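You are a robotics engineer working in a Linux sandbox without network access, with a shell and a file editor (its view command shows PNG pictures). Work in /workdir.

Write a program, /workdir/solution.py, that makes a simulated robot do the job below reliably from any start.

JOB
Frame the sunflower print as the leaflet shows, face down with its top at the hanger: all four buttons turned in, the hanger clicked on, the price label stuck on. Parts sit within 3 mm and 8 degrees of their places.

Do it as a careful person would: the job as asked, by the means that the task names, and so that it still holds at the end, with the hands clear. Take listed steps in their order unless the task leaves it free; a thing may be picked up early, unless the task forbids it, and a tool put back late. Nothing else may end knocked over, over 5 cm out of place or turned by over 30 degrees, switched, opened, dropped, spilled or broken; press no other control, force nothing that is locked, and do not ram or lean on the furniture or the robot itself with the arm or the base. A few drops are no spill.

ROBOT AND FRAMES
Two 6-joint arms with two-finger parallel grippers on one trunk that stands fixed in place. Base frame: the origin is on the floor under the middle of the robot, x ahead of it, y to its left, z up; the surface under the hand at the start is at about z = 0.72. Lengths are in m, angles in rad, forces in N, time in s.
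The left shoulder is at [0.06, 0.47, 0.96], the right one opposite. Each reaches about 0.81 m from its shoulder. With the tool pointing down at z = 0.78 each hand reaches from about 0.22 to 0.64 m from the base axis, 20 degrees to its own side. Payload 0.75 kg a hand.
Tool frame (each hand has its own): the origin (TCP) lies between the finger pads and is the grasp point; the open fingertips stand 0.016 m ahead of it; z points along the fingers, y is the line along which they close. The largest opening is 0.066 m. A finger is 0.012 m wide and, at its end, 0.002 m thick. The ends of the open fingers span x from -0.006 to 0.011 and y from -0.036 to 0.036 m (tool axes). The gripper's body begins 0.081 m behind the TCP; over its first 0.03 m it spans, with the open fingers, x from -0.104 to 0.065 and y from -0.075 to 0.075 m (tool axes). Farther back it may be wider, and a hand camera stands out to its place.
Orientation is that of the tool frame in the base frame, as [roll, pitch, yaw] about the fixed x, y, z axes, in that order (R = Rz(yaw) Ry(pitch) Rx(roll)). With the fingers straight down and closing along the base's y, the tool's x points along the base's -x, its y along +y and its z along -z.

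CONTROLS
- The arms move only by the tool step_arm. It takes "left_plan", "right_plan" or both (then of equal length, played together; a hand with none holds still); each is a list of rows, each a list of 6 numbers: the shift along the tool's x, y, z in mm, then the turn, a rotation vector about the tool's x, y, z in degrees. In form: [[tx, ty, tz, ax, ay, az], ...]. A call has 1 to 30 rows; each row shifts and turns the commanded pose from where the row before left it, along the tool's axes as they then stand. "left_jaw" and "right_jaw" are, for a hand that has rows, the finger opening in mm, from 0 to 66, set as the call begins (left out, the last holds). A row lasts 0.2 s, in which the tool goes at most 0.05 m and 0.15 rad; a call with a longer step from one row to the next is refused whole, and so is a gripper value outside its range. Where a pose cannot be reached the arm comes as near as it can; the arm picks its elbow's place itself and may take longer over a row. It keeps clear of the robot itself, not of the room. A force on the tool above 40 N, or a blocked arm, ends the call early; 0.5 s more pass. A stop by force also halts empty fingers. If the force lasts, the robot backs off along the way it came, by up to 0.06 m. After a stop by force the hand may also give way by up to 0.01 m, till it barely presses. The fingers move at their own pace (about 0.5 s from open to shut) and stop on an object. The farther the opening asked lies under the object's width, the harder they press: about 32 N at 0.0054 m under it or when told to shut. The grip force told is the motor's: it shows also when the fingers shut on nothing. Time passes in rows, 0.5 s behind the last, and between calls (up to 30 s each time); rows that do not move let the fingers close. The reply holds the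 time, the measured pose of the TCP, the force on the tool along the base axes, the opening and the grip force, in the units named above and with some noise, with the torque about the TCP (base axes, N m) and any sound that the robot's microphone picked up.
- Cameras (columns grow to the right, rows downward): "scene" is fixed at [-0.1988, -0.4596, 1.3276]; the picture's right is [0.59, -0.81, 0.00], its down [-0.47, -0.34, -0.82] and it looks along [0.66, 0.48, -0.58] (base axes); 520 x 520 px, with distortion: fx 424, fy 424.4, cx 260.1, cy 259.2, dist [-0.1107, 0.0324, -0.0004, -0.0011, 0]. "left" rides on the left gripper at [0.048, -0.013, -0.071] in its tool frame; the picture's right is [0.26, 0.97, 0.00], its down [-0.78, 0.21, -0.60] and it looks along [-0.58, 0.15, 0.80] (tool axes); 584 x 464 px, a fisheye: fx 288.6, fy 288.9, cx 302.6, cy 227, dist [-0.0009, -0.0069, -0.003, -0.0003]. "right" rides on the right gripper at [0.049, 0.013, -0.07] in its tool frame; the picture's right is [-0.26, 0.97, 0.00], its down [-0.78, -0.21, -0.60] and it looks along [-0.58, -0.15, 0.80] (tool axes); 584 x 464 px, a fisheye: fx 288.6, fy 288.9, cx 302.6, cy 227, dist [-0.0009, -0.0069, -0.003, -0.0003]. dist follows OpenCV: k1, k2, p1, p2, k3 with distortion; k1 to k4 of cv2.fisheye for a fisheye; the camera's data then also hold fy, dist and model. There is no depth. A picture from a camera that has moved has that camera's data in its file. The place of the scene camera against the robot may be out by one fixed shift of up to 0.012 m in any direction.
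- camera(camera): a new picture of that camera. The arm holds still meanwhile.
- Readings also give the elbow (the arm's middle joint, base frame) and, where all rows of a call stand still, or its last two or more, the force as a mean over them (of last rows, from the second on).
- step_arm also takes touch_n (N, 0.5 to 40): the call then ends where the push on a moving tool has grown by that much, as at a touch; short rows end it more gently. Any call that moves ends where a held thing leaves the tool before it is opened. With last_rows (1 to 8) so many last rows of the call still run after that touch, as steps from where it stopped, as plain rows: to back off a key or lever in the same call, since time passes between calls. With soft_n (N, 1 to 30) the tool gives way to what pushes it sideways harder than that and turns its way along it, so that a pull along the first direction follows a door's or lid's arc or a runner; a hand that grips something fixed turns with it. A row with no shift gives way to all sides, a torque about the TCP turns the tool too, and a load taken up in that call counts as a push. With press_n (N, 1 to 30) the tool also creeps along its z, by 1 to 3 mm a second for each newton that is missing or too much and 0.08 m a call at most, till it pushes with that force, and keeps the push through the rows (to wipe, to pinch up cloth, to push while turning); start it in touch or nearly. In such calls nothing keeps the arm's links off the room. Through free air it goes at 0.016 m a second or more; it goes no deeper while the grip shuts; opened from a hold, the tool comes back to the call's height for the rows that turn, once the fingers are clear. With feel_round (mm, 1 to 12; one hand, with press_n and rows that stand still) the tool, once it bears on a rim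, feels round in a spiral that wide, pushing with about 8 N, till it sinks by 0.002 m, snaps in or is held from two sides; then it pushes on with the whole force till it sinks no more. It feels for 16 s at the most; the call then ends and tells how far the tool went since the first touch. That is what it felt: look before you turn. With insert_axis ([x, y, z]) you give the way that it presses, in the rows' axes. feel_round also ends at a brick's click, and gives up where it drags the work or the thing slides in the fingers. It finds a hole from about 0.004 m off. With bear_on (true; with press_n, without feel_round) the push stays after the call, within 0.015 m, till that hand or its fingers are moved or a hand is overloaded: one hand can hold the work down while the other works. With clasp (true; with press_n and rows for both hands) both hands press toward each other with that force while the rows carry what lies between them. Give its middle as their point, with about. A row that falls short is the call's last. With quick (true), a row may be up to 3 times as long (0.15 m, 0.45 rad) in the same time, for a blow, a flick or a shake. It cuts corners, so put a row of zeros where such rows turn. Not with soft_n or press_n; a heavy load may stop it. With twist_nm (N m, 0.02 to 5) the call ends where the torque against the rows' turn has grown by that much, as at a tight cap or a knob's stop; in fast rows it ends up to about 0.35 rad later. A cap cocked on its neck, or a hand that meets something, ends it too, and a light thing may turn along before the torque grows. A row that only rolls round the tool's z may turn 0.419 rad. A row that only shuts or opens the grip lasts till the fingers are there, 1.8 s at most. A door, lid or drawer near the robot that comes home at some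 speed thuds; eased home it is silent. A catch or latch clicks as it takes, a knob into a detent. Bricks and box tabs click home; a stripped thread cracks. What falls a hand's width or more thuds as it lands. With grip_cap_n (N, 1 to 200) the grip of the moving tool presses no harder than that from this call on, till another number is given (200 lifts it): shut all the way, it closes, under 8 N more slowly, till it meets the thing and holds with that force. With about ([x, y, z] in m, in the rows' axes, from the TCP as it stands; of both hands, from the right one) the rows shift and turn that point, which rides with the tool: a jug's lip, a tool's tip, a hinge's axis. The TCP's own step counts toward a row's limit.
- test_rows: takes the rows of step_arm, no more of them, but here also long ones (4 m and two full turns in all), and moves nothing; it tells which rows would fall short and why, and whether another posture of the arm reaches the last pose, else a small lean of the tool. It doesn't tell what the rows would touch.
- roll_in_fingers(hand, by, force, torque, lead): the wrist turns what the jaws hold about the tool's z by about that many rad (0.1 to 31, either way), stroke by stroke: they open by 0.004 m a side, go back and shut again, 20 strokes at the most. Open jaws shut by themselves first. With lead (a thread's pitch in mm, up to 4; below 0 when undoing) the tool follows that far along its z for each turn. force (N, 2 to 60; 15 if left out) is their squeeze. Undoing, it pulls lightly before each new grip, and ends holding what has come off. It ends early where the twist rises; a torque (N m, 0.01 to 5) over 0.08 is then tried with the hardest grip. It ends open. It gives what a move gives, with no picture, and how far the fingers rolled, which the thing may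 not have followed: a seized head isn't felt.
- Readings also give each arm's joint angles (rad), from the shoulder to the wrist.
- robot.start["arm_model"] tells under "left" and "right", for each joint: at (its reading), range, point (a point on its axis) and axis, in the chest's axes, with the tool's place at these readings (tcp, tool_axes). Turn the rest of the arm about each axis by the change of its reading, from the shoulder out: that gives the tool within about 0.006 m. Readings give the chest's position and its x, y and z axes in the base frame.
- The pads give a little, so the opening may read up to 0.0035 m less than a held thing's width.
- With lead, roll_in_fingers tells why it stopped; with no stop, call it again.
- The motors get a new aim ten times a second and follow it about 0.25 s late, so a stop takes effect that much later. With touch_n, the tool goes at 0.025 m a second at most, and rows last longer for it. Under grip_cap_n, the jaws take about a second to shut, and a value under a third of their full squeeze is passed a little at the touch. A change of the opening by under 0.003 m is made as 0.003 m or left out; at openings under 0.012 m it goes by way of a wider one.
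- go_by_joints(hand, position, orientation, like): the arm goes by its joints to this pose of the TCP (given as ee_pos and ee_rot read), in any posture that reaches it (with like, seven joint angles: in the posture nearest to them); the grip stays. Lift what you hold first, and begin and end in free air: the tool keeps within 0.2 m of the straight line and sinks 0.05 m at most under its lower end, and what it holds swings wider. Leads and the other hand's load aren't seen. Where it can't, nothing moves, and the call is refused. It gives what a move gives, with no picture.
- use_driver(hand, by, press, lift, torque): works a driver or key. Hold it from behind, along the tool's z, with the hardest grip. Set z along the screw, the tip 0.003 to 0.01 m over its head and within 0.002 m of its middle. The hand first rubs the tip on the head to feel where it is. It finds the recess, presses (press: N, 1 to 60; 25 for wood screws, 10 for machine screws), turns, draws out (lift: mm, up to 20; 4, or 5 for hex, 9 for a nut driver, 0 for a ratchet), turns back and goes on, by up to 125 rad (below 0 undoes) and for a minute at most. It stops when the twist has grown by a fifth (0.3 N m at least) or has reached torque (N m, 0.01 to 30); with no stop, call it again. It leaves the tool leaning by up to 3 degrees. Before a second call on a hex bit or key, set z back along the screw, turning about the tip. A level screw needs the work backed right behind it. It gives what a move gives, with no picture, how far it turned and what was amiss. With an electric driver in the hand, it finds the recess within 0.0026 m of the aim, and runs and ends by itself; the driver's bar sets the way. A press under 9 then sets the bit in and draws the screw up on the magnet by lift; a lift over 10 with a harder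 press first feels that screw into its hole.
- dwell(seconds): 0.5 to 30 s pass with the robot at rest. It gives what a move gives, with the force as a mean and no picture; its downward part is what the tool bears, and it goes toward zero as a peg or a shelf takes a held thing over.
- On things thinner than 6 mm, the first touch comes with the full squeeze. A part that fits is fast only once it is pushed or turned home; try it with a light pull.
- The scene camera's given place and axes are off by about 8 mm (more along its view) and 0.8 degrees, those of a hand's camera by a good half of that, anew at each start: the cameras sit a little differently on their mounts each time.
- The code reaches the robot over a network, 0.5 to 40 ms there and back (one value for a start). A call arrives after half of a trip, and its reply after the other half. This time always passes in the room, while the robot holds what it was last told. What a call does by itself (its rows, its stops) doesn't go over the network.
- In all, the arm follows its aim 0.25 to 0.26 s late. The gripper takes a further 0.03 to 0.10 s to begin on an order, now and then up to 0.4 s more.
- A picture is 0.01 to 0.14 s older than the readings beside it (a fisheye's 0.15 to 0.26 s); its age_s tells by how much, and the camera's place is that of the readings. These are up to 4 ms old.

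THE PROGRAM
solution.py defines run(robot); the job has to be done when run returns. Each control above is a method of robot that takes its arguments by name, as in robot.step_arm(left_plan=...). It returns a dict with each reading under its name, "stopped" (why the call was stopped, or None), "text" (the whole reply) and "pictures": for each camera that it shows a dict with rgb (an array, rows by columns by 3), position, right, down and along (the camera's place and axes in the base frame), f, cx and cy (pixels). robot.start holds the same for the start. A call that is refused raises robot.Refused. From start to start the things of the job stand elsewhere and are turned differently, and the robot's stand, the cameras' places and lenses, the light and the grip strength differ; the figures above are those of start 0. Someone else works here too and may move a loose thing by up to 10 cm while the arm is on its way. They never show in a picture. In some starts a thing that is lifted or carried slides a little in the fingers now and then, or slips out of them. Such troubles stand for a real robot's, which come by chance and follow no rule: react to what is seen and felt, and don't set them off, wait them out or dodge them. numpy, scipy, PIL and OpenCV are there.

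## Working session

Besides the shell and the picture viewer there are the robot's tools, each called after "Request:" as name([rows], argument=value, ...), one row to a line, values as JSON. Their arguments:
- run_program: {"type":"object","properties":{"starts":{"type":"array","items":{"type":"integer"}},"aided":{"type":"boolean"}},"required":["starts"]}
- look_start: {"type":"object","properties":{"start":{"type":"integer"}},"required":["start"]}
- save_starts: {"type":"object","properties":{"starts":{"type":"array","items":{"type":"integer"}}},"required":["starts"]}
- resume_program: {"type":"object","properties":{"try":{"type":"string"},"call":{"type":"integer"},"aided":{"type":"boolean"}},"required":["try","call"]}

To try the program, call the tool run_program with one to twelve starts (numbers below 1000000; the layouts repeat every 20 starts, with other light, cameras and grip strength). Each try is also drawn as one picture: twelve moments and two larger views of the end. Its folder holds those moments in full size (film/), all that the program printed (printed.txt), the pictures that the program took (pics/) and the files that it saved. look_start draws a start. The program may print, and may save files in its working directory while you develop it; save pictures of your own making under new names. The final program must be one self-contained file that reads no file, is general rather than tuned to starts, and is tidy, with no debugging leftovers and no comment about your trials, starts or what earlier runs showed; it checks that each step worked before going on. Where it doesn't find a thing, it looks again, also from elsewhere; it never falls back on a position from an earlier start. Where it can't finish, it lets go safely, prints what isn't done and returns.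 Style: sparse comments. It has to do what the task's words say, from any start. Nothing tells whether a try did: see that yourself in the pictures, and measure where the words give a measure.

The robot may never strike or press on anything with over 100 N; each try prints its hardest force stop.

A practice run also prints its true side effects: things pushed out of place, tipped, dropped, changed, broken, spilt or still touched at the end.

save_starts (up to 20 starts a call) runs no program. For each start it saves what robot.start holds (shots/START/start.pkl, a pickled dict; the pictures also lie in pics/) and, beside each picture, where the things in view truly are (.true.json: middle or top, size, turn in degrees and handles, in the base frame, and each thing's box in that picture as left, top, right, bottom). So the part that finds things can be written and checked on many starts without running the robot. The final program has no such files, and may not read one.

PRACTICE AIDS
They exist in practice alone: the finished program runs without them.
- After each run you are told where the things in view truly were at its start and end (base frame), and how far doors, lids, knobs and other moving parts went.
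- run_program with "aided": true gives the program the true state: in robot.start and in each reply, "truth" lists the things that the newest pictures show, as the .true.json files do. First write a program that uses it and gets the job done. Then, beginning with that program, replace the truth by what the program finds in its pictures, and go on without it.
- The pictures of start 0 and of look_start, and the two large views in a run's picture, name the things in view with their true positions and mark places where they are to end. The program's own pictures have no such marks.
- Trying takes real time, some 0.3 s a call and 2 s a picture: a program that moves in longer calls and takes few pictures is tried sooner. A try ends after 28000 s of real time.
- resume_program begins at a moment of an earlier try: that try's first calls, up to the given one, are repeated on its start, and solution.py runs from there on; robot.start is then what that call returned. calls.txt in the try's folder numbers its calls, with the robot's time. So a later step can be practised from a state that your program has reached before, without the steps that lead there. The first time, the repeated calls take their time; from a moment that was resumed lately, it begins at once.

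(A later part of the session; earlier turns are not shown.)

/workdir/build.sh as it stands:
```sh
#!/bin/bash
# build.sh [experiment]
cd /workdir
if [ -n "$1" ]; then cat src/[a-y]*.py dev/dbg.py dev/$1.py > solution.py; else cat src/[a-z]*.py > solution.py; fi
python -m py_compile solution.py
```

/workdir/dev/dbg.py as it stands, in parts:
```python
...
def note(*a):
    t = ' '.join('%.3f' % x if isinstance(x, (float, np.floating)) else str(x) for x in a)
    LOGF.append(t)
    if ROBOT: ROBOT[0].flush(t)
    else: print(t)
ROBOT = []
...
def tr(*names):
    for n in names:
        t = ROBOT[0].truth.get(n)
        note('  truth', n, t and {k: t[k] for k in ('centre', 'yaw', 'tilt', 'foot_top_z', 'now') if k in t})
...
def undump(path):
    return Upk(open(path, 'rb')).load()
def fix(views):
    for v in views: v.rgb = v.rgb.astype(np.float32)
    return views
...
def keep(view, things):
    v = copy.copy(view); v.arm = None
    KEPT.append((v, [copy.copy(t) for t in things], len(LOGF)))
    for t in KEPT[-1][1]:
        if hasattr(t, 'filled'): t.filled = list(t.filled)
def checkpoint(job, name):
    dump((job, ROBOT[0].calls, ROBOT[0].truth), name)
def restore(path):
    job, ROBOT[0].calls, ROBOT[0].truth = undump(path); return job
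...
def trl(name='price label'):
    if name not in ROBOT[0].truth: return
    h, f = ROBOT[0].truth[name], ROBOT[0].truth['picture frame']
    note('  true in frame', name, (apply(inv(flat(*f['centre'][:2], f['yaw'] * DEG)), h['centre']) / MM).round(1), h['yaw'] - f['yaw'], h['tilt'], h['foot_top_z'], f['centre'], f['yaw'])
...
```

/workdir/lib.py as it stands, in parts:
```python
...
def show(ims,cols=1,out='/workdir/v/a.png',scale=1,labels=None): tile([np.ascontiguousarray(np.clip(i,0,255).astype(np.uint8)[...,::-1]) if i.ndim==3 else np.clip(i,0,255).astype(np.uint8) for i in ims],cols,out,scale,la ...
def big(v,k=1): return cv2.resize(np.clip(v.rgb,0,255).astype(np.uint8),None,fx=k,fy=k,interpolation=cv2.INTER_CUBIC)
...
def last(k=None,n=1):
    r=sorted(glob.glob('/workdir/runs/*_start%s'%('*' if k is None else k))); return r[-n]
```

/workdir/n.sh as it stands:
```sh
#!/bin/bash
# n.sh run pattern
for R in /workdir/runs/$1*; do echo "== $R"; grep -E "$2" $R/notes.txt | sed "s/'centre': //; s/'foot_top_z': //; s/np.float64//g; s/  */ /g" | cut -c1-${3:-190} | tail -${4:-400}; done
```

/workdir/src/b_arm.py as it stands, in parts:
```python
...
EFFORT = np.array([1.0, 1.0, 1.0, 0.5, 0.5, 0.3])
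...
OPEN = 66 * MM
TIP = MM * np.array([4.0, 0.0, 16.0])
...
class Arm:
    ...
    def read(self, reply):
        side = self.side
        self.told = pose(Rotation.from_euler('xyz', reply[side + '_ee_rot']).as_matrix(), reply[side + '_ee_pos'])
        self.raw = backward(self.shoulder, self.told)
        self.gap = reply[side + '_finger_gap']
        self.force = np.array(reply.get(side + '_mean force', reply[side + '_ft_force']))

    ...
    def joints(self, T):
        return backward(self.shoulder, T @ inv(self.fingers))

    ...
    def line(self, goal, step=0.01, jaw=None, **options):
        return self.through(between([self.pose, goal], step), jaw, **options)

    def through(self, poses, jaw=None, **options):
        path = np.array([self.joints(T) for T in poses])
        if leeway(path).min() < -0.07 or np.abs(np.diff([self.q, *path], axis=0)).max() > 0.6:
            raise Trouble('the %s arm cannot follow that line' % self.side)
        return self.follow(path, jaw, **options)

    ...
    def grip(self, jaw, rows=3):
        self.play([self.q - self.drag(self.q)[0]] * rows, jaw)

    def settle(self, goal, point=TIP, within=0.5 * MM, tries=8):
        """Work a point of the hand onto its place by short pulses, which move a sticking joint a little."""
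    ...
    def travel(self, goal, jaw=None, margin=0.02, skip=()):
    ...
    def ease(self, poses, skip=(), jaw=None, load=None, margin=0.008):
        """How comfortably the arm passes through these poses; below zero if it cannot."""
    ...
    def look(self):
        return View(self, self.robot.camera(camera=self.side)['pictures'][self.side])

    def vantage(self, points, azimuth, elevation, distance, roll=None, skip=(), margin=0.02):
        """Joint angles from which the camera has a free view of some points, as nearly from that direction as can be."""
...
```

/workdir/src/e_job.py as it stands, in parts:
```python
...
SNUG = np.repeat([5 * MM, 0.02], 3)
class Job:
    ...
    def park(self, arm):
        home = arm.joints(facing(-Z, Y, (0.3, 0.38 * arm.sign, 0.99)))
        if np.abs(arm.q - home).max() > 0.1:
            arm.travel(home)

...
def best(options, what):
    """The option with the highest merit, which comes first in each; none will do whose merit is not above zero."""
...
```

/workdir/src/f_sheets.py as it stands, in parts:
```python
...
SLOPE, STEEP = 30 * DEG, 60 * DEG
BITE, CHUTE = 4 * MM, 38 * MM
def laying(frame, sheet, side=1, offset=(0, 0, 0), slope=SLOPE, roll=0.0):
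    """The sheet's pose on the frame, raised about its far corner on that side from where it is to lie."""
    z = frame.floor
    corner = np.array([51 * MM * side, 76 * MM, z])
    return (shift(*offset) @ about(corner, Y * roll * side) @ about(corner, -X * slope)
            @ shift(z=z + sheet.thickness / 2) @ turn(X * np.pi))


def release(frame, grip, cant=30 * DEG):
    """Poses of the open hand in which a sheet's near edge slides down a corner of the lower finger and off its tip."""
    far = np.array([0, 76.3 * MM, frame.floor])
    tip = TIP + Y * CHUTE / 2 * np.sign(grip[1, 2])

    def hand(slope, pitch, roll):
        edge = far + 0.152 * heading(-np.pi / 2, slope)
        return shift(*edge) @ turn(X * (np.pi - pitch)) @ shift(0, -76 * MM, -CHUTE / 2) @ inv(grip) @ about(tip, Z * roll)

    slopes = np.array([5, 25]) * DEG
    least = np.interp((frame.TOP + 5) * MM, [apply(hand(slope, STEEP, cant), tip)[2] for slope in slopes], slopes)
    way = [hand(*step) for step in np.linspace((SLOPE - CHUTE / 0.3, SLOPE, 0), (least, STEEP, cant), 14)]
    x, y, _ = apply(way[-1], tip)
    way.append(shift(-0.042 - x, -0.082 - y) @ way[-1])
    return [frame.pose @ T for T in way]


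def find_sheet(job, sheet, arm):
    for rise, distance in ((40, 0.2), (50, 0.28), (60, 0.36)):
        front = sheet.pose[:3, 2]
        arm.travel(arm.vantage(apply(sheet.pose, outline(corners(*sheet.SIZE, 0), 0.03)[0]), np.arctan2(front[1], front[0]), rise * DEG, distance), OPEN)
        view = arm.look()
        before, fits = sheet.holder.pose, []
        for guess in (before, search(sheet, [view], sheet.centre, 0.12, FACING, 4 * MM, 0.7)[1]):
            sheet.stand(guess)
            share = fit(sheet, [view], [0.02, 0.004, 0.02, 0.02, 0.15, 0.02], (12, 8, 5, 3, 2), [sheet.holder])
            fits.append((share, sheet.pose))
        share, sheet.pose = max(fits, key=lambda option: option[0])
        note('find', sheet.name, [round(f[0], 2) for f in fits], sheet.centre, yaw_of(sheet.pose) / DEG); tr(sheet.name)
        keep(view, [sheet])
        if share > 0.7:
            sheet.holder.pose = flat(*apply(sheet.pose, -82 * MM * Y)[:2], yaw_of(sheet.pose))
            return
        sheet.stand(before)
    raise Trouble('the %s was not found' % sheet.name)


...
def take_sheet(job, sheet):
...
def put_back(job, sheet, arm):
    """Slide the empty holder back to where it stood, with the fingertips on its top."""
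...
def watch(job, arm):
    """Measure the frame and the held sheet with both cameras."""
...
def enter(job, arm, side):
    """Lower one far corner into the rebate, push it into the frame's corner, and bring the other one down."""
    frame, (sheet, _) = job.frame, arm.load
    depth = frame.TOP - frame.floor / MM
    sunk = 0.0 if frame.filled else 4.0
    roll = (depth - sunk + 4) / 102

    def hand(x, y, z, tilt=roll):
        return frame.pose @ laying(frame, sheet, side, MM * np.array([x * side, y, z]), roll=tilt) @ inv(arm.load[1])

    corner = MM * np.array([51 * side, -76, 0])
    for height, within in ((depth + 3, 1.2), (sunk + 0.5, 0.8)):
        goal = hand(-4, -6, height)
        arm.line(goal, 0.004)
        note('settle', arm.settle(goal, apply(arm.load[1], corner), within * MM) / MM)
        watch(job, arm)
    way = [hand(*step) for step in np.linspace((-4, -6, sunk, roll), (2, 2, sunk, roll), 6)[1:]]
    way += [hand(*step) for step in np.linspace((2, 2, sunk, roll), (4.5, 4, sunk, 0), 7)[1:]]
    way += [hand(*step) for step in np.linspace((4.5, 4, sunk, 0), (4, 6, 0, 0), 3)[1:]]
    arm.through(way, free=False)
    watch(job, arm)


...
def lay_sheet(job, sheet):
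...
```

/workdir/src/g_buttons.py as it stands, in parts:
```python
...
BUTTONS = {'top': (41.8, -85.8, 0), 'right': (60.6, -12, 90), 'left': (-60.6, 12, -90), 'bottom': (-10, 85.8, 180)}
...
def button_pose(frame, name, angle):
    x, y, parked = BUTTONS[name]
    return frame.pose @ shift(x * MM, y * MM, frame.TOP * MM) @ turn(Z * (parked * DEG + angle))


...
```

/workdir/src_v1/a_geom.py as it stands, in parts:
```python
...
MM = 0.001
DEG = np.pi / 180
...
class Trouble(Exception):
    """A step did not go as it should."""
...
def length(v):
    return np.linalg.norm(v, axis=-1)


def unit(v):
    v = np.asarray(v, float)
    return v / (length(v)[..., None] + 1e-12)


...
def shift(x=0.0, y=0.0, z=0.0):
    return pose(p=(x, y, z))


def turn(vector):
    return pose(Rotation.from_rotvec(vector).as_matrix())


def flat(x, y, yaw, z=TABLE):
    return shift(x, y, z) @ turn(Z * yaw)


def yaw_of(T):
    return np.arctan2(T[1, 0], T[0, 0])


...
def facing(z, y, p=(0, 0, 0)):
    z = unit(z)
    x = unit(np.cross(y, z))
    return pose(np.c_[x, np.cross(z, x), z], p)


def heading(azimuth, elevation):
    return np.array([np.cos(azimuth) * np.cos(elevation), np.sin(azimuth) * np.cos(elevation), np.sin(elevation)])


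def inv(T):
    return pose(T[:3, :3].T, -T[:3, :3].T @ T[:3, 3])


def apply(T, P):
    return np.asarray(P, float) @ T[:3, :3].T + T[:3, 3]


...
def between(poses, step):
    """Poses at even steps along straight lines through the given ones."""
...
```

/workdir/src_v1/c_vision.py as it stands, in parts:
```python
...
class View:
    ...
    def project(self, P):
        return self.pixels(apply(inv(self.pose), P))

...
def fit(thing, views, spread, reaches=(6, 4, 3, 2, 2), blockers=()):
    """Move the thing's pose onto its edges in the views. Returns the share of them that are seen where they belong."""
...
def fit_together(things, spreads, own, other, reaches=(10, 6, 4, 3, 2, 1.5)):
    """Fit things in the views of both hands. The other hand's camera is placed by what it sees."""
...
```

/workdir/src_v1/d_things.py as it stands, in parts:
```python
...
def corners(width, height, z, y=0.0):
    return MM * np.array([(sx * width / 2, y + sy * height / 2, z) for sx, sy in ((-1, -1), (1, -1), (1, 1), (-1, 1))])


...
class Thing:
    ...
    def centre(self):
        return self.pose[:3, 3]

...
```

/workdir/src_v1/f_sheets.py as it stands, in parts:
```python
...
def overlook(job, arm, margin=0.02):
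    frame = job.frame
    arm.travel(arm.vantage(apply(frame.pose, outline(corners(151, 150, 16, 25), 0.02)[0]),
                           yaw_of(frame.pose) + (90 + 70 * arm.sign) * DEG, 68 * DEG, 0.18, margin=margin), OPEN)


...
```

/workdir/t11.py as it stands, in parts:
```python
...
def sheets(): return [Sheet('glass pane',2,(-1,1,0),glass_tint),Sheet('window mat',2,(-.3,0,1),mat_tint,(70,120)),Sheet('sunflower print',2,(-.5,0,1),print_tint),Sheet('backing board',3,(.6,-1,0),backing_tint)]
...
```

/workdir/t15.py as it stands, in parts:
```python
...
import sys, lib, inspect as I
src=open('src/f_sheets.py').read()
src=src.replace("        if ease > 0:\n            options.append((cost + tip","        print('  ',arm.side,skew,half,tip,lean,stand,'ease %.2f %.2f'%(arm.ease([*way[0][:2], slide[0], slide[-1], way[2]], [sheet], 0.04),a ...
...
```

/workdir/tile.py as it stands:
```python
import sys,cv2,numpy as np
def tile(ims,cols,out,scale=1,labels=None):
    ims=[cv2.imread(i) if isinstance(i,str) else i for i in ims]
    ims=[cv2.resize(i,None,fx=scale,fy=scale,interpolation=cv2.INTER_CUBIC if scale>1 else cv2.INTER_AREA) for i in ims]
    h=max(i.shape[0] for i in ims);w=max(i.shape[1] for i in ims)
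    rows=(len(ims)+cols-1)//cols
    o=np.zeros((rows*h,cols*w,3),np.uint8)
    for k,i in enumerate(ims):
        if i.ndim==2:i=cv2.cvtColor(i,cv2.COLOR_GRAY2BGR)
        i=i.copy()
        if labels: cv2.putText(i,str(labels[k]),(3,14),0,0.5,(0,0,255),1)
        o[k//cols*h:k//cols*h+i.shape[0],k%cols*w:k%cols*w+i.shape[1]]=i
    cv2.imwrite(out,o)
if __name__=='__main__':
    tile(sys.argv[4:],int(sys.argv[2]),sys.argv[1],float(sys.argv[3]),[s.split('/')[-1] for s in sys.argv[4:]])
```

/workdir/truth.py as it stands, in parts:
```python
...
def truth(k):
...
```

Request:
resume_program(try="043_start6", call=61, aided=true)

```text
start 6: the program ran to its end; ended at 567 s after 196 calls; force stops 0; side effects: framing backing is still touched; picture: runs/044_start6/film.png
truly, at the start (base frame, m): picture frame middle [0.445, -0.083, 0.728], turned -29.0 degrees; glass pane middle [0.371, 0.345, 0.802], turned -79.0 degrees; window mat middle [0.439, -0.308, 0.802], turned -93.0 degrees; sunflower print middle [0.579, 0.309, 0.802], turned -83.0 degrees; backing board middle [0.527, -0.297, 0.802], turned -91.0 degrees; price label middle [0.255, -0.284, 0.795], turned -92.0 degrees; picture hanger middle [0.394, 0.122, 0.725], turned -97.0 degrees; label feeder middle [0.3, -0.286, 0.757], turned -92.0 degrees; sheet holder middle [0.437, -0.308, 0.731], turned -93.0 degrees; top turn button middle [0.449, -0.183, 0.741], turned to 0.0 degrees (shut 0.0, open 90.0); left turn button middle [0.393, -0.051, 0.741], turned to 0.0 degrees (shut 0.0, open 90.0); sheet holder middle [0.527, -0.297, 0.731], turned -91.0 degrees; bottom turn button middle [0.469, 0.002, 0.741], turned to 0.0 degrees (shut 0.0, open 90.0); right turn button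 middle [0.497, -0.114, 0.741], turned to 0.0 degrees (shut 0.0, open 90.0); hanger block middle [0.29, 0.29, 0.729], turned -90.0 degrees; sheet holder middle [0.372, 0.345, 0.731], turned -79.0 degrees
truly, at the end (base frame, m): picture frame middle [0.442, -0.024, 0.728], turned -91.0 degrees; window mat middle [0.442, -0.023, 0.729], turned -91.0 degrees; sunflower print middle [0.435, -0.022, 0.737], turned -93.0 degrees; backing board middle [0.453, -0.023, 0.77], turned -91.0 degrees; price label middle [0.255, -0.284, 0.795], turned -92.0 degrees; picture hanger middle [0.394, 0.122, 0.725], turned -97.0 degrees; top turn button middle [0.356, -0.074, 0.741], turned to -0.0 degrees (shut 0.0, open 90.0); right turn button middle [0.439, -0.084, 0.741], turned to 0.0 degrees (shut 0.0, open 90.0); left turn button middle [0.446, 0.037, 0.741], turned to 0.0 degrees (shut 0.0, open 90.0); bottom turn button middle [0.528, -0.006, 0.741], turned to 0.0 degrees (shut 0.0, open 90.0); label feeder middle [0.3, -0.286, 0.757], turned -92.0 degrees; framing leaflet middle [0.73, -0.075, 0.853], turned -85.0 degrees; sheet holder middle [0.436, -0.308, 0.731], turned -93.0 degrees; sheet holder middle [0.581, 0.309, 0.731], turned -83.0 degrees; sheet holder middle [0.527, -0.297, 0.731], turned -90.0 degrees; hanger block middle [0.29, 0.29, 0.729], turned -90.0 degrees
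truly, parts that move: top turn button turns from 0 (shut) to 90 (open) degrees: 0 at the start, 0 to 0 on the way, -0 at the end; left turn button turns from 0 (shut) to 90 (open) degrees: 0 at the start, 0 to 0 on the way, 0 at the end; bottom turn button turns from 0 (shut) to 90 (open) degrees: 0 at the start, 0 to 0 on the way, 0 at the end; right turn button turns from 0 (shut) to 90 (open) degrees: 0 at the start, 0 to 0 on the way, 0 at the end
```

```bash
cd /workdir && ./n.sh 044 'inspect|coax|stroked|dumped|truth (picture|sunfl|glass|window)|STOP|SOUND' 170
```

```text
== /workdir/runs/044_start6
[63 156s] truth glass pane {[0.371, 0.345, 0.802], 'yaw': -79.0, 'tilt': 89, [0.726, 0.878]}
[70 170s] truth glass pane {[0.37, 0.345, 0.834], 'yaw': -79.0, 'tilt': 90, [0.758, 0.91]}
[92 201s] dumped entered0
[101 228s] inspect [1. 0.98] xy [ 0.3 -0.4] z [0.5 1. 0.8 0.4] frame [417.5 4.4 719.6]
[101 228s] truth glass pane {[0.414, 0.003, 0.726], 'yaw': -92.0, 'tilt': 0, [0.725, 0.727]}
[101 228s] truth picture frame {[0.415, 0.003, 0.728], 'yaw': -92.0, 'tilt': 0, [0.72, 0.736]}
[103 232s] truth window mat {[0.439, -0.308, 0.802], 'yaw': -93.0, 'tilt': 91, [0.726, 0.878]}
[109 246s] truth window mat {[0.438, -0.307, 0.837], 'yaw': -93.0, 'tilt': 91, [0.761, 0.913]}
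[124 266s] dumped entered1
[132 290s] inspect [1. 0.85] xy [0.3 0. ] z [1.4 1.3 1.2 1.2] frame [422.5 1.6 720.1]
[132 290s] truth window mat {[0.419, 0.002, 0.729], 'yaw': -92.0, 'tilt': 0, [0.727, 0.73]}
[132 290s] truth picture frame {[0.419, 0.002, 0.728], 'yaw': -92.0, 'tilt': 0, [0.72, 0.736]}
[134 295s] truth sunflower print {[0.579, 0.309, 0.802], 'yaw': -83.0, 'tilt': 89, [0.726, 0.878]}
[151 319s] truth sunflower print {[0.578, 0.309, 0.834], 'yaw': -83.0, 'tilt': 89, [0.758, 0.91]}
[168 341s] dumped entered2
[177 368s] inspect [0.94 0.4 ] xy [-2.9 -0.7] z [10.6 2.3 4.9 13.2] frame [427.2 -0.6 719.8]
[177 368s] truth sunflower print {[0.42, 0.006, 0.737], 'yaw': -99.0, 'tilt': 4, [0.73, 0.744]}
[177 368s] truth picture frame {[0.425, -0.002, 0.728], 'yaw': -92.0, 'tilt': 0, [0.72, 0.736]}
[181 376s] coax [0.9624 0.2715 0. ] 0.921
[182 379s] stroked [-22.943 5.9161 21.9758] [-23.0008 3.8498 19.8386]
[190 405s] inspect [0.94 1. ] xy [-6.4 -3.9] z [ 6.7 0.9 6.6 12.4] frame [427.5 -1. 719.4]
[190 405s] truth sunflower print {[0.421, 0.004, 0.737], 'yaw': -98.0, 'tilt': 4, [0.73, 0.744]}
[190 405s] truth picture frame {[0.425, -0.002, 0.728], 'yaw': -92.0, 'tilt': 0, [0.72, 0.736]}
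[197 415s] coax [0.8211 0.5708 0. ] 0.631
[198 419s] stroked [-26.1366 11.3004 21.4728] [-25.1129 8.0991 16.3012]
[206 445s] inspect [0.94 0.99] xy [-6.8 -4.3] z [ 6.8 0.9 6.8 12.7] frame [431.7 -8.9 719. ]
[206 445s] truth sunflower print {[0.425, -0.003, 0.737], 'yaw': -97.0, 'tilt': 4, [0.73, 0.744]}
[206 445s] truth picture frame {[0.429, -0.01, 0.728], 'yaw': -92.0, 'tilt': 0, [0.72, 0.736]}
[208 451s] coax [0.8123 0.5833 0. ] 0.837
[209 454s] stroked [-24.4942 12.6712 21.9976] [-25.2332 8.2783 15.4705]
[217 481s] inspect [0.95 0.99] xy [-6.6 -4. ] z [ 6.7 0.9 6.8 12.5] frame [436. -17.4 720.2]
[217 481s] truth sunflower print {[0.429, -0.012, 0.737], 'yaw': -97.0, 'tilt': 4, [0.73, 0.744]}
[217 481s] truth picture frame {[0.433, -0.018, 0.728], 'yaw': -92.0, 'tilt': 0, [0.72, 0.736]}
[220 487s] coax [0.8132 0.582 0. ] 0.824
[221 491s] stroked [-23.7378 13.4562 21.0263] [-25.2279 8.26 15.3718]
[257 567s] dumped entered3
[257 567s] dumped kept
[257 567s] dumped lags
```

```bash
cd /workdir && cat > dev/r2.py <<'E'
def rel(name):
    h, f = ROBOT[0].truth[name], ROBOT[0].truth['picture frame']
    return (apply(inv(flat(*f['centre'][:2], f['yaw'] * DEG)), h['centre']) / MM).round(1), h['yaw'] - f['yaw'], h['tilt'], h['foot_top_z']
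@experiment
def run(robot):
    job = restore('/workdir/runs/044_start6/entered2.pkl')
    arm = job.left if job.left.load else job.right
    frame, (sheet, grip) = job.frame, arm.load
    other = arm.other
    other.travel(other.vantage(apply(frame.pose, corners(30, 40, 30, -70)), 90 * DEG * other.sign, 20 * DEG, 0.13, margin=0.01), OPEN)
    *way, out = release(frame, grip, 0)
    arm.load = None
    arm.grip(CHUTE)
    keep(other.look(), [frame])
    for k in (4, 9, 14):
        arm.through(way[max(k - 5, 0):k], free=False)
        keep(other.look(), [frame]); note(k, rel(sheet.name), apply(inv(frame.pose) @ arm.pose, TIP + Y * CHUTE / 2 * np.sign(grip[1, 2])) / MM)
    for d in (3, 6, 9, 12, 16):
        arm.line(frame.pose @ shift(y=-d * MM) @ inv(frame.pose) @ way[-1], 0.002)
        keep(other.look(), [frame]); note(d, rel(sheet.name), apply(inv(frame.pose) @ arm.pose, TIP + Y * CHUTE / 2 * np.sign(grip[1, 2])) / MM)
E
./build.sh r2
```

```text
(no output)
```

Request:
resume_program(try="044_start6", call=168, aided=true)

```text
start 6: the program ran to its end; ended at 377 s after 20 calls; force stops 0; side effects: none; picture: runs/045_start6/film.png
truly, at the start (base frame, m): picture frame middle [0.445, -0.083, 0.728], turned -29.0 degrees; glass pane middle [0.371, 0.345, 0.802], turned -79.0 degrees; window mat middle [0.439, -0.308, 0.802], turned -93.0 degrees; sunflower print middle [0.579, 0.309, 0.802], turned -83.0 degrees; backing board middle [0.527, -0.297, 0.802], turned -91.0 degrees; price label middle [0.255, -0.284, 0.795], turned -92.0 degrees; picture hanger middle [0.394, 0.122, 0.725], turned -97.0 degrees; label feeder middle [0.3, -0.286, 0.757], turned -92.0 degrees; sheet holder middle [0.437, -0.308, 0.731], turned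 -93.0 degrees; top turn button middle [0.449, -0.183, 0.741], turned to 0.0 degrees (shut 0.0, open 90.0); left turn button middle [0.393, -0.051, 0.741], turned to 0.0 degrees (shut 0.0, open 90.0); sheet holder middle [0.527, -0.297, 0.731], turned -91.0 degrees; bottom turn button middle [0.469, 0.002, 0.741], turned to 0.0 degrees (shut 0.0, open 90.0); right turn button middle [0.497, -0.114, 0.741], turned to 0.0 degrees (shut 0.0, open 90.0); hanger block middle [0.29, 0.29, 0.729], turned -90.0 degrees; sheet holder middle [0.372, 0.345, 0.731], turned -79.0 degrees
truly, at the end (base frame, m): picture frame middle [0.425, -0.002, 0.728], turned -92.0 degrees; glass pane middle [0.425, -0.003, 0.726], turned -92.0 degrees; window mat middle [0.425, -0.003, 0.729], turned -92.0 degrees; sunflower print middle [0.423, -0.003, 0.734], turned -92.0 degrees; backing board middle [0.527, -0.297, 0.802], turned -91.0 degrees; price label middle [0.255, -0.284, 0.795], turned -92.0 degrees; picture hanger middle [0.394, 0.122, 0.725], turned -97.0 degrees; top turn button middle [0.337, -0.051, 0.741], turned to 0.0 degrees (shut 0.0, open 90.0); right turn button middle [0.42, -0.063, 0.741], turned to 0.0 degrees (shut 0.0, open 90.0); left turn button middle [0.429, 0.058, 0.741], turned to 0.0 degrees (shut 0.0, open 90.0); bottom turn button middle [0.511, 0.014, 0.741], turned to 0.0 degrees (shut 0.0, open 90.0); label feeder middle [0.3, -0.286, 0.757], turned -92.0 degrees; sheet holder middle [0.436, -0.308, 0.731], turned -93.0 degrees; sheet holder middle [0.527, -0.297, 0.731], turned -91.0 degrees; hanger block middle [0.29, 0.29, 0.729], turned -90.0 degrees; framing leaflet middle [0.73, -0.075, 0.853], turned -85.0 degrees
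truly, parts that move: top turn button turns from 0 (shut) to 90 (open) degrees: 0 at the start, 0 to 0 on the way, 0 at the end; left turn button turns from 0 (shut) to 90 (open) degrees: 0 at the start, 0 to 0 on the way, 0 at the end; bottom turn button turns from 0 (shut) to 90 (open) degrees: 0 at the start, 0 to 0 on the way, 0 at the end; right turn button turns from 0 (shut) to 90 (open) degrees: 0 at the start, 0 to 0 on the way, 0 at the end
```

```bash
cd /workdir && ./n.sh 045 . 170; rm -f v/a.png; python - <<'E'
from lib import *
K=undump(last(6)+'/kept.pkl')
ims=[]
for v,t,n in K:
    fix([v]); c=v.project(apply(t[0].pose,MM*np.array([0,-74,30.]))); 
    im=big(v,3); u,w=(c*3).astype(int); ims.append(im[max(w-190,0):w+190,max(u-200,0):u+200])
show(ims,3,labels=list(range(9)))
E
```

```text
== /workdir/runs/045_start6
[174 366s] 4 (array([-0.1, 3. , 34. ]), 0.0, 18, [0.73, 0.779]) [ -0.3312 -51.3904 46.8958]
[176 368s] 9 (array([ 0.9, 2. , 29. ]), 0.0, 14, [0.73, 0.768]) [ -0.8686 -57.4346 32.584 ]
[178 370s] 14 (array([ 1., 1., 22.]), 0.0, 9, [0.73, 0.755]) [ 0.5365 -64.4927 19.5562]
[180 372s] 3 (array([ 1., 1., 21.]), 0.0, 8, [0.73, 0.752]) [ -0.2711 -66.4892 19.1933]
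[182 373s] 6 (array([ 1., 0., 19.]), 0.0, 7, [0.73, 0.749]) [ -0.5701 -69.4952 19.0285]
[184 374s] 9 (array([ 1.1, -2. , 20. ]), 0.0, 7, [0.73, 0.75]) [ 0.2428 -71.5482 19.5939]
[186 376s] 12 (array([ 1.2, -5. , 20. ]), 1.0, 7, [0.73, 0.751]) [ 1.4527 -74.7298 21.1248]
[188 377s] 16 (array([ 1.1, -2. , 14. ]), 0.0, 2, [0.73, 0.738]) [ 0.1321 -78.7074 20.543 ]
[188 377s] dumped kept
[188 377s] dumped lags
```

View /workdir/v/a.png

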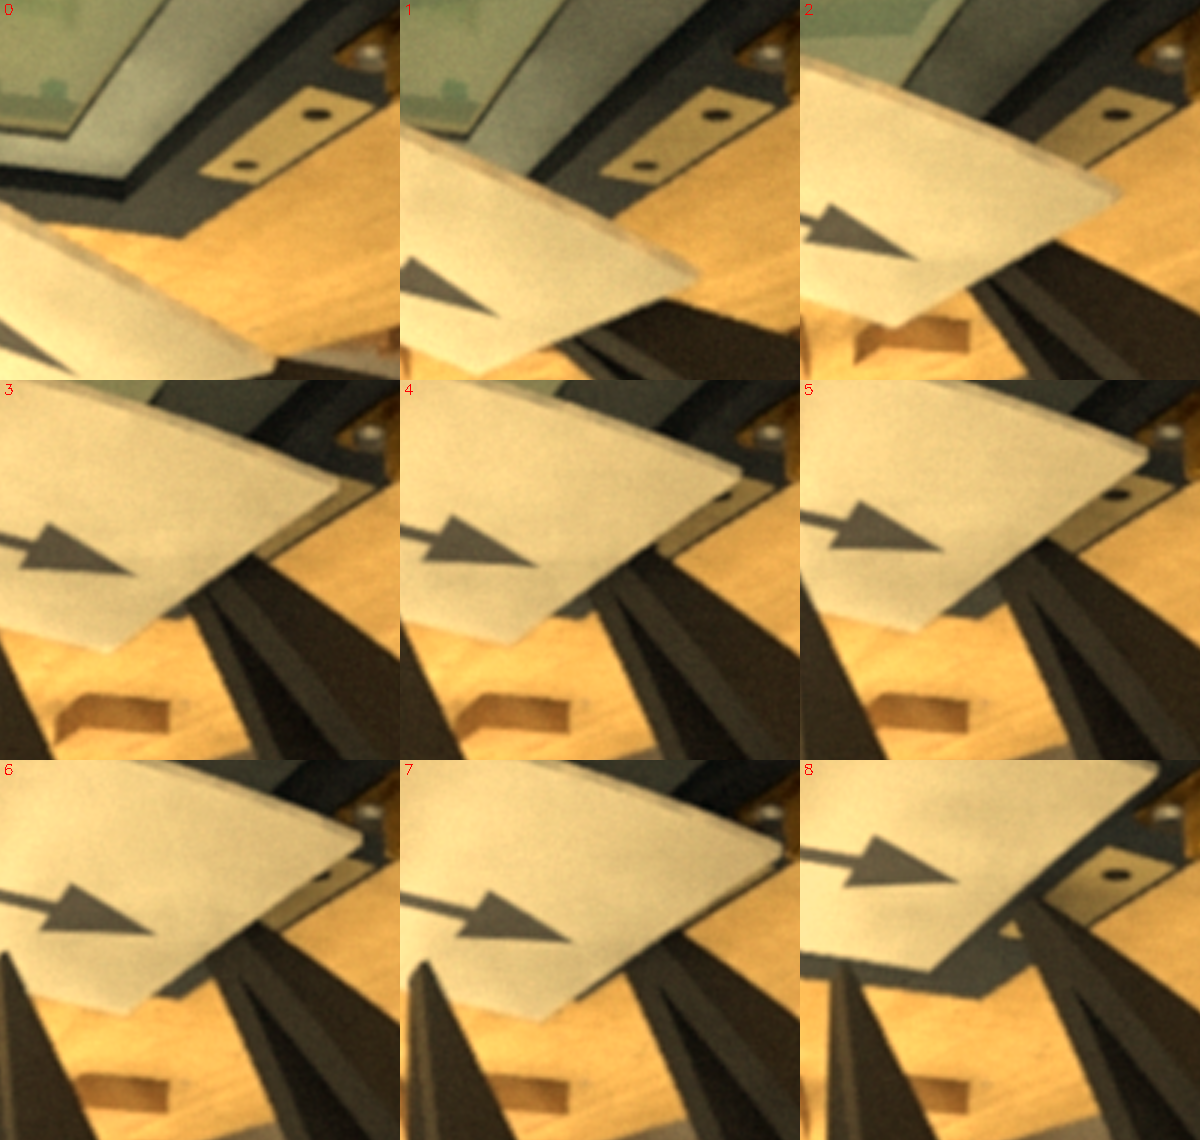

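```bash
cd /workdir && cat > dev/r3.py <<'E'
def rel(name):
    h, f = ROBOT[0].truth[name], ROBOT[0].truth['picture frame']
    return (apply(inv(flat(*f['centre'][:2], f['yaw'] * DEG)), h['centre']) / MM).round(1), h['yaw'] - f['yaw'], h['tilt'], h['foot_top_z'], f['centre']
def let_down(job, arm):
    frame, (sheet, grip) = job.frame, arm.load
    *way, out = release(frame, grip, 0)
    arm.load = None
    arm.grip(CHUTE)
    arm.through(way, free=False)
    arm.other.look(); note('REL way', rel(sheet.name), apply(inv(frame.pose) @ arm.pose, TIP + Y * CHUTE / 2 * np.sign(grip[1, 2])) / MM)
    out = frame.pose @ shift(y=-0.04, z=0.004) @ inv(frame.pose) @ way[-1]
    arm.line(out, 0.045)
    arm.other.look(); note('REL out', rel(sheet.name))
    arm.line(out @ shift(z=-0.05))
@experiment
def run(robot):
    job = restore('/workdir/runs/044_start6/entered2.pkl')
    arm = job.left if job.left.load else job.right
    sheet = arm.load[0]
    let_down(job, arm)
    if rel(sheet.name)[2] < 1:
        sheet.known = False
        job.frame.filled.append(sheet)
        lay_sheet(job, job.sheets[3])
E
./build.sh r3
```

```text
(no output)
```

Request:
resume_program(try="044_start6", call=168, aided=true)

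```text
start 6: the program ran to its end; ended at 350 s after 6 calls; force stops 0; side effects: none; picture: runs/046_start6/film.png
truly, at the start (base frame, m): picture frame middle [0.445, -0.083, 0.728], turned -29.0 degrees; glass pane middle [0.371, 0.345, 0.802], turned -79.0 degrees; window mat middle [0.439, -0.308, 0.802], turned -93.0 degrees; sunflower print middle [0.579, 0.309, 0.802], turned -83.0 degrees; backing board middle [0.527, -0.297, 0.802], turned -91.0 degrees; price label middle [0.255, -0.284, 0.795], turned -92.0 degrees; picture hanger middle [0.394, 0.122, 0.725], turned -97.0 degrees; label feeder middle [0.3, -0.286, 0.757], turned -92.0 degrees; sheet holder middle [0.437, -0.308, 0.731], turned -93.0 degrees; top turn button middle [0.449, -0.183, 0.741], turned to 0.0 degrees (shut 0.0, open 90.0); left turn button middle [0.393, -0.051, 0.741], turned to 0.0 degrees (shut 0.0, open 90.0); sheet holder middle [0.527, -0.297, 0.731], turned -91.0 degrees; bottom turn button middle [0.469, 0.002, 0.741], turned to 0.0 degrees (shut 0.0, open 90.0); right turn button middle [0.497, -0.114, 0.741], turned to 0.0 degrees (shut 0.0, open 90.0); hanger block middle [0.29, 0.29, 0.729], turned -90.0 degrees; sheet holder middle [0.372, 0.345, 0.731], turned -79.0 degrees
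truly, at the end (base frame, m): picture frame middle [0.421, -0.002, 0.728], turned -92.0 degrees; glass pane middle [0.421, -0.003, 0.726], turned -92.0 degrees; window mat middle [0.421, -0.003, 0.729], turned -92.0 degrees; sunflower print middle [0.42, -0.002, 0.734], turned -92.0 degrees; backing board middle [0.527, -0.297, 0.802], turned -91.0 degrees; price label middle [0.255, -0.284, 0.795], turned -92.0 degrees; picture hanger middle [0.394, 0.122, 0.725], turned -97.0 degrees; top turn button middle [0.334, -0.051, 0.741], turned to 0.0 degrees (shut 0.0, open 90.0); right turn button middle [0.417, -0.063, 0.741], turned to 0.0 degrees (shut 0.0, open 90.0); left turn button middle [0.425, 0.059, 0.741], turned to 0.0 degrees (shut 0.0, open 90.0); bottom turn button middle [0.507, 0.015, 0.741], turned to 0.0 degrees (shut 0.0, open 90.0); sheet holder middle [0.527, -0.297, 0.731], turned -91.0 degrees; framing leaflet middle [0.73, -0.075, 0.853], turned -85.0 degrees; sheet holder middle [0.436, -0.308, 0.731], turned -93.0 degrees; label feeder middle [0.3, -0.286, 0.757], turned -92.0 degrees; hanger block middle [0.29, 0.29, 0.729], turned -90.0 degrees
truly, parts that move: top turn button turns from 0 (shut) to 90 (open) degrees: 0 at the start, 0 to 0 on the way, 0 at the end; left turn button turns from 0 (shut) to 90 (open) degrees: 0 at the start, 0 to 0 on the way, 0 at the end; bottom turn button turns from 0 (shut) to 90 (open) degrees: 0 at the start, 0 to 0 on the way, 0 at the end; right turn button turns from 0 (shut) to 90 (open) degrees: 0 at the start, 0 to 0 on the way, 0 at the end
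```

```bash
cd /workdir && ./n.sh 046 'REL|inspect|coax|STOP|SOUND|dumped e' 170
```

```text
== /workdir/runs/046_start6
[171 346s] REL way (array([ 0.9, 2. , 24. ]), 0.0, 10, [0.73, 0.757], [0.424, -0.002, 0.728]) [ 1.2526 -63.579 21.0783]
[173 347s] REL out (array([ 0., -1., 14.]), 0.0, 2, [0.73, 0.738], [0.421, -0.002, 0.728])
```

```bash
cd /workdir && python - <<'E'
s=open('dev/r3.py').read()
s=s.replace("shift(y=-0.04, z=0.004)","shift(y=-0.04, z=0.018)")
open('dev/r3.py','w').write(s)
E
./build.sh r3
```

```text
(no output)
```

Request:
resume_program(try="044_start6", call=168, aided=true)

```text
start 6: the program ran to its end; ended at 350 s after 6 calls; force stops 0; side effects: none; picture: runs/047_start6/film.png
truly, at the start (base frame, m): picture frame middle [0.445, -0.083, 0.728], turned -29.0 degrees; glass pane middle [0.371, 0.345, 0.802], turned -79.0 degrees; window mat middle [0.439, -0.308, 0.802], turned -93.0 degrees; sunflower print middle [0.579, 0.309, 0.802], turned -83.0 degrees; backing board middle [0.527, -0.297, 0.802], turned -91.0 degrees; price label middle [0.255, -0.284, 0.795], turned -92.0 degrees; picture hanger middle [0.394, 0.122, 0.725], turned -97.0 degrees; label feeder middle [0.3, -0.286, 0.757], turned -92.0 degrees; sheet holder middle [0.437, -0.308, 0.731], turned -93.0 degrees; top turn button middle [0.449, -0.183, 0.741], turned to 0.0 degrees (shut 0.0, open 90.0); left turn button middle [0.393, -0.051, 0.741], turned to 0.0 degrees (shut 0.0, open 90.0); sheet holder middle [0.527, -0.297, 0.731], turned -91.0 degrees; bottom turn button middle [0.469, 0.002, 0.741], turned to 0.0 degrees (shut 0.0, open 90.0); right turn button middle [0.497, -0.114, 0.741], turned to 0.0 degrees (shut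 0.0, open 90.0); hanger block middle [0.29, 0.29, 0.729], turned -90.0 degrees; sheet holder middle [0.372, 0.345, 0.731], turned -79.0 degrees
truly, at the end (base frame, m): picture frame middle [0.424, -0.002, 0.728], turned -92.0 degrees; glass pane middle [0.425, -0.003, 0.726], turned -92.0 degrees; window mat middle [0.425, -0.003, 0.729], turned -92.0 degrees; sunflower print middle [0.423, -0.002, 0.734], turned -92.0 degrees; backing board middle [0.527, -0.297, 0.802], turned -91.0 degrees; price label middle [0.255, -0.284, 0.795], turned -92.0 degrees; picture hanger middle [0.394, 0.122, 0.725], turned -97.0 degrees; top turn button middle [0.337, -0.051, 0.741], turned to 0.0 degrees (shut 0.0, open 90.0); right turn button middle [0.42, -0.063, 0.741], turned to 0.0 degrees (shut 0.0, open 90.0); left turn button middle [0.429, 0.058, 0.741], turned to 0.0 degrees (shut 0.0, open 90.0); bottom turn button middle [0.511, 0.015, 0.741], turned to 0.0 degrees (shut 0.0, open 90.0); sheet holder middle [0.527, -0.297, 0.731], turned -91.0 degrees; framing leaflet middle [0.73, -0.075, 0.853], turned -85.0 degrees; sheet holder middle [0.436, -0.308, 0.731], turned -93.0 degrees; label feeder middle [0.3, -0.286, 0.757], turned -92.0 degrees; hanger block middle [0.29, 0.29, 0.729], turned -90.0 degrees
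truly, parts that move: top turn button turns from 0 (shut) to 90 (open) degrees: 0 at the start, 0 to 0 on the way, 0 at the end; left turn button turns from 0 (shut) to 90 (open) degrees: 0 at the start, 0 to 0 on the way, 0 at the end; bottom turn button turns from 0 (shut) to 90 (open) degrees: 0 at the start, 0 to 0 on the way, 0 at the end; right turn button turns from 0 (shut) to 90 (open) degrees: 0 at the start, 0 to 0 on the way, 0 at the end
```

```bash
cd /workdir && ./n.sh 047 'REL|inspect|coax|STOP|SOUND|dumped e' 170
```

```text
== /workdir/runs/047_start6
[171 346s] REL way (array([ 0.9, 2. , 24. ]), 0.0, 10, [0.73, 0.757], [0.424, -0.002, 0.728]) [ 1.2526 -63.579 21.0783]
[173 348s] REL out (array([ 0., -1., 14.]), 0.0, 2, [0.73, 0.738], [0.424, -0.002, 0.728])
```

```bash
cd /workdir && cat > t28.py <<'E'
from lib import *
job,_,_=undump('/workdir/runs/043_start1/filled.pkl')
frame=job.frame
for arm in job.arms: arm.raw=arm.joints(facing(-Z, Y, (0.3, 0.38 * arm.sign, 0.99)))-arm.offset
def hand(hold,name,angle,height=0.): return shift(z=height) @ button_pose(frame, name, angle) @ hold
for x in (0.41,0.43,0.45,0.47):
  for yaw in (-95,-80):
    frame.pose=flat(x,0,yaw*DEG); out=[]
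    for name in BUTTONS:
        o=[]
        for arm, half, lean in itertools.product(job.arms, (1, -1), (0, 15, -15, 25, -25, 35, -35,45,-45)):
            hold = shift((12 - lean / 15) * MM, 0, 3.5 * MM) @ turn(Y * lean * DEG) @ facing(-Z, Y * half)
            hold = hold @ shift(*-TIP) @ shift(z=-5 * MM * abs(np.sin(lean * DEG)))
            poses = [hand(hold,name, 0, 0.04)] + [hand(hold,name, a) for a in np.linspace(0, 93*DEG, 5)] + [hand(hold,name, 93*DEG, 0.04)]
            o.append((round(float(arm.ease(poses, [frame], 0.024, margin=0) * (1 - abs(lean) / 55)),2), arm.side[0], half,lean))
        out.append((name,max(o)))
    print(x,yaw,out)
E
python t28.py
```

```text
0.41 -95 [('top', (0.61, 'r', -1, 0)), ('right', (0.51, 'r', 1, 0)), ('left', (0.46, 'l', -1, 0)), ('bottom', (0.18, 'l', -1, 25))]
0.41 -80 [('top', (0.65, 'r', -1, 0)), ('right', (0.48, 'r', 1, 0)), ('left', (0.51, 'l', -1, 0)), ('bottom', (0.18, 'l', -1, 25))]
0.43 -95 [('top', (0.58, 'r', -1, 0)), ('right', (0.46, 'r', 1, 0)), ('left', (0.4, 'l', -1, 0)), ('bottom', (0.11, 'l', -1, 35))]
0.43 -80 [('top', (0.61, 'r', -1, 0)), ('right', (0.42, 'r', 1, 0)), ('left', (0.46, 'l', -1, 0)), ('bottom', (0.11, 'l', -1, 35))]
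0.45 -95 [('top', (0.54, 'r', -1, 0)), ('right', (0.4, 'r', 1, 0)), ('left', (0.33, 'l', -1, 0)), ('bottom', (-0.18, 'r', 1, 45))]
0.45 -80 [('top', (0.57, 'r', -1, 0)), ('right', (0.36, 'r', 1, -15)), ('left', (0.39, 'l', -1, 0)), ('bottom', (-0.18, 'r', 1, 45))]
0.47 -95 [('top', (0.5, 'r', -1, 0)), ('right', (0.36, 'r', 1, -15)), ('left', (-0.18, 'r', 1, 45)), ('bottom', (-0.18, 'r', 1, 45))]
0.47 -80 [('top', (0.53, 'r', -1, 0)), ('right', (0.32, 'r', 1, -15)), ('left', (0.32, 'l', -1, 0)), ('bottom', (-0.18, 'r', 1, 45))]
```

```bash
cd /workdir && python - <<'E'
s=open('src/f_sheets.py').read()
a=s.index('def release('); b=s.index('def find_sheet(')
s=s[:a]+'''def release(frame, grip):
    """Poses of the open hand in which a sheet's near edge slides down the lower finger, which then draws back."""
    far = np.array([0, 76.3 * MM, frame.floor])
    tip = TIP + Y * CHUTE / 2 * np.sign(grip[1, 2])

    def hand(slope, pitch):
        edge = far + 0.152 * heading(-np.pi / 2, slope)
        return shift(*edge) @ turn(X * (np.pi - pitch)) @ shift(0, -76 * MM, -CHUTE / 2) @ inv(grip)

    slopes = np.array([5, 25]) * DEG
    least = np.interp((frame.TOP + 5) * MM, [apply(hand(slope, STEEP), tip)[2] for slope in slopes], slopes)
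    way = [hand(*step) for step in np.linspace((SLOPE - CHUTE / 0.3, SLOPE), (least, STEEP), 14)]
    return [frame.pose @ T for T in way + [shift(0, -0.04, 0.018) @ way[-1]]]


'''+s[b:]
a=s.index('def let_down(')
s=s[:a]+'''def let_down(job, arm):
    frame, (sheet, grip) = job.frame, arm.load
    *way, out = release(frame, grip)
    arm.load, sheet.known, sheet.contrast = None, False, (0.5, 0.5, -0.4)
    arm.grip(CHUTE)
    arm.through(way, free=False)
    arm.line(out, 0.045)
    sheet.pose = frame.pose @ laying(frame, sheet, offset=-2 * MM * Y, slope=(frame.TOP * MM - frame.floor) / 0.152)
    trl(sheet.name)


def seated(job, sheet, arm):
    """Measure the sheet on the frame with both cameras; tells whether it lies flat in the rebate."""
    frame, fits = job.frame, []
    own, other = arm.look(), arm.other.look()
    seat, spread = laying(frame, sheet, slope=0), np.repeat([5 * MM, 0.04], 3)
    fit_together([frame], [SNUG], own, other)
    for x, y, yaw in ((0, 0, 0), (0, -4, 0), (-6, -4, -4), (6, -4, 4), (-12, -4, -6), (12, -4, 6)):
        sheet.pose = frame.pose @ flat(x * MM, y * MM, yaw * DEG, -y * MM) @ seat
        fits.append((fit(sheet, [own, other], spread, (10, 6, 4, 3, 2), [frame]), sheet.pose))
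    sheet.pose = max(fits, key=lambda option: option[0])[1]
    shares = fit_together([frame, sheet], [SNUG, spread], own, other, (4, 3, 2, 1.5))
    miss = apply(inv(frame.pose) @ sheet.pose, corners(*sheet.SIZE, 0)) - apply(seat, corners(*sheet.SIZE, 0))
    note('inspect', np.round(shares, 2), np.round([f[0] for f in fits], 2), 'xy', (miss.mean(0)[:2] / MM).round(1), 'z', (miss[:, 2] / MM).round(1), 'frame', (frame.centre / MM).round(1))
    keep(own, [frame, sheet]); keep(other, [frame, sheet]); trl(sheet.name)
    if min(shares) < 0.5:
        raise Trouble('the %s does not lie on the frame' % sheet.name)
    return miss[:, 2].max() < 3 * MM


def next_stroke(lying):
    """Where to touch a sheet that rests on a rail, and how far to draw it: sideways first, then lengthwise."""
    ends = np.array([Y, -Y]) * 66 * MM
    far, near = (apply(lying, ends) - ends) * (1, 1, 0)
    fall = lying[:3, 2] * (0.102, 0.152, 0)
    if abs(far[0]) > 2.5 * MM:
        return ends[0], -far - Y * 0.051 * abs(yaw_of(lying))
    if abs(near[0]) > 2.5 * MM:
        return ends[1], -near * X
    if abs(fall[0]) > 2 * MM:
        return -X * 42 * MM * np.sign(fall), X * MM * np.sign(fall)
    return ends[int(fall[1] > near[1])], Y * np.sign(fall - near) * max(abs(near[1]), MM)


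def coax(job, sheet, arm, depth):
    """Stroke the sheet toward its seat with the shut fingertips."""
    frame, options = job.frame, []
    lying = inv(frame.pose) @ sheet.pose @ turn(X * np.pi)
    spot, draw = next_stroke(lying)
    spot, way = apply(lying, spot + Z * sheet.thickness / 2), unit(draw)
    steps = [-4 * MM * way + 0.03 * Z, -4 * MM * way + 4 * MM * Z, -depth / 2 * Z, draw + depth * (way - Z),
             draw + depth * way + 0.03 * Z]
    for half, lean in itertools.product((1, -1), (30, 40)):
        touch = turn(X * lean * DEG) @ facing(-Z, Y * half)
        poses = [frame.pose @ shift(*spot + step) @ touch @ shift(*-TIP) for step in steps]
        effort = length((arm.joints(poses[0]) - arm.q) * EFFORT)
        options.append((arm.ease(poses, [frame], 0, margin=0) * np.exp(-effort - lean / 20), poses))
    above, start, *stroke, away = best(options, 'the %s' % sheet.name)[0]
    arm.travel(arm.joints(above), 0, 0.008)
    arm.line(start, 0.006)
    note('coax', spot / MM, draw / MM, arm.settle(start, within=MM, tries=5) / MM)
    arm.through(between([start] + stroke, 0.002), free=False)
    note('stroked', apply(inv(frame.pose) @ arm.pose, TIP) / MM, apply(inv(frame.pose) @ stroke[-1], TIP) / MM)
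    arm.line(away)


def seat_sheet(job, sheet, arm):
    lookout = arm.joints(arm.pose @ shift(z=-0.06))
    for attempt, depth in enumerate((3.5, 4.5, 5.5, 5.5, 6.5, 6.5)):
        if attempt:
            job.park(arm.other)
        coax(job, sheet, arm, depth * MM)
        arm.travel(lookout, OPEN)
        if attempt:
            overlook(job, arm.other, 0.03)
        if seated(job, sheet, arm):
            job.frame.filled.append(sheet)
            return
    raise Trouble('the %s did not sink into the frame' % sheet.name)


def lay_sheet(job, sheet):
    frame = job.frame
    arm = take_sheet(job, sheet); tr(sheet.name)
    arm.travel(arm.joints(frame.pose @ laying(frame, sheet, offset=Z * 0.035) @ inv(arm.load[1])))
    sheet.pose, sheet.known = arm.pose @ arm.load[1], True
    overlook(job, arm.other, 0.03)
    watch(job, arm)
    enter(job, arm, 1 if frame.centre[1] > 0 else -1)
    checkpoint(job, 'entered%d' % len(frame.filled))
    let_down(job, arm)
    seat_sheet(job, sheet, arm)
    job.park(arm.other)
    if sheet.drawn > 0.02:
        put_back(job, sheet, arm)
'''
s=s.replace("(2, 2, sunk, roll), 6)[1:]]","(2, 1, sunk, roll), 6)[1:]]").replace("np.linspace((2, 2, sunk, roll), (4.5, 4, sunk, 0), 7)","np.linspace((2, 1, sunk, roll), (4, 2, sunk, 0), 7)").replace("np.linspace((4.5, 4, sunk, 0), (4, 6, 0, 0), 3)","np.linspace((4, 2, sunk, 0), (3.5, 3.5, 0, 0), 3)")
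open('src/f_sheets.py','w').write(s)
E
cat > t29.py <<'E'
from lib import *
job,_,_=undump('/workdir/runs/043_start1/squared.pkl')
frame=job.frame
for arm in job.arms: arm.raw=arm.joints(facing(-Z, Y, (0.3, 0.38 * arm.sign, 0.99)))-arm.offset
for x in (0.37,0.38,0.39,0.40,0.41,0.43):
    frame.pose=flat(x,0,-90*DEG); out=[]; sheet=job.sheets[0]
    for arm in job.arms:
      for skew in (0,15,-15):
        hold = shift(y=76 * MM - BITE) @ turn(Z * skew * DEG) @ facing(-Y, Z * arm.sign) @ shift(-TIP[0])
        lay = [job.frame.pose @ laying(job.frame, sheet, offset=Z * h) @ hold for h in (0.03, 0)]
        R=release(job.frame, inv(hold))
        out.append(round(float(arm.ease(lay + R[::7]+[R[-1]@shift(z=-0.06)], [job.frame, sheet], 0.02, margin=0)),2))
    print(x,out)
E
python t29.py; grep -h "plan " runs/04*/notes.txt | cut -d']' -f2 | sort | uniq -c
```

```text
0.37 [-0.01, -0.02, -1.0, -0.01, -1.0, -0.02]
0.38 [-1.0, -0.01, -1.0, -1.0, -1.0, -0.01]
0.39 [-1.0, -0.0, -1.0, -1.0, -1.0, -0.0]
0.4 [-1.0, 0.16, -1.0, -1.0, -1.0, 0.16]
0.41 [-1.0, 0.22, -1.0, -1.0, -1.0, 0.22]
0.43 [-1.0, 0.26, -1.0, -1.0, -1.0, 0.27]
      8  plan left (0, -1, 0, 0, 0)
      1  plan right (-15, -1, 6, 9, 24)
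      4  plan right (0, -1, 0, 0, 0)
      3  plan right (0, 1, 0, 0, 0)
```

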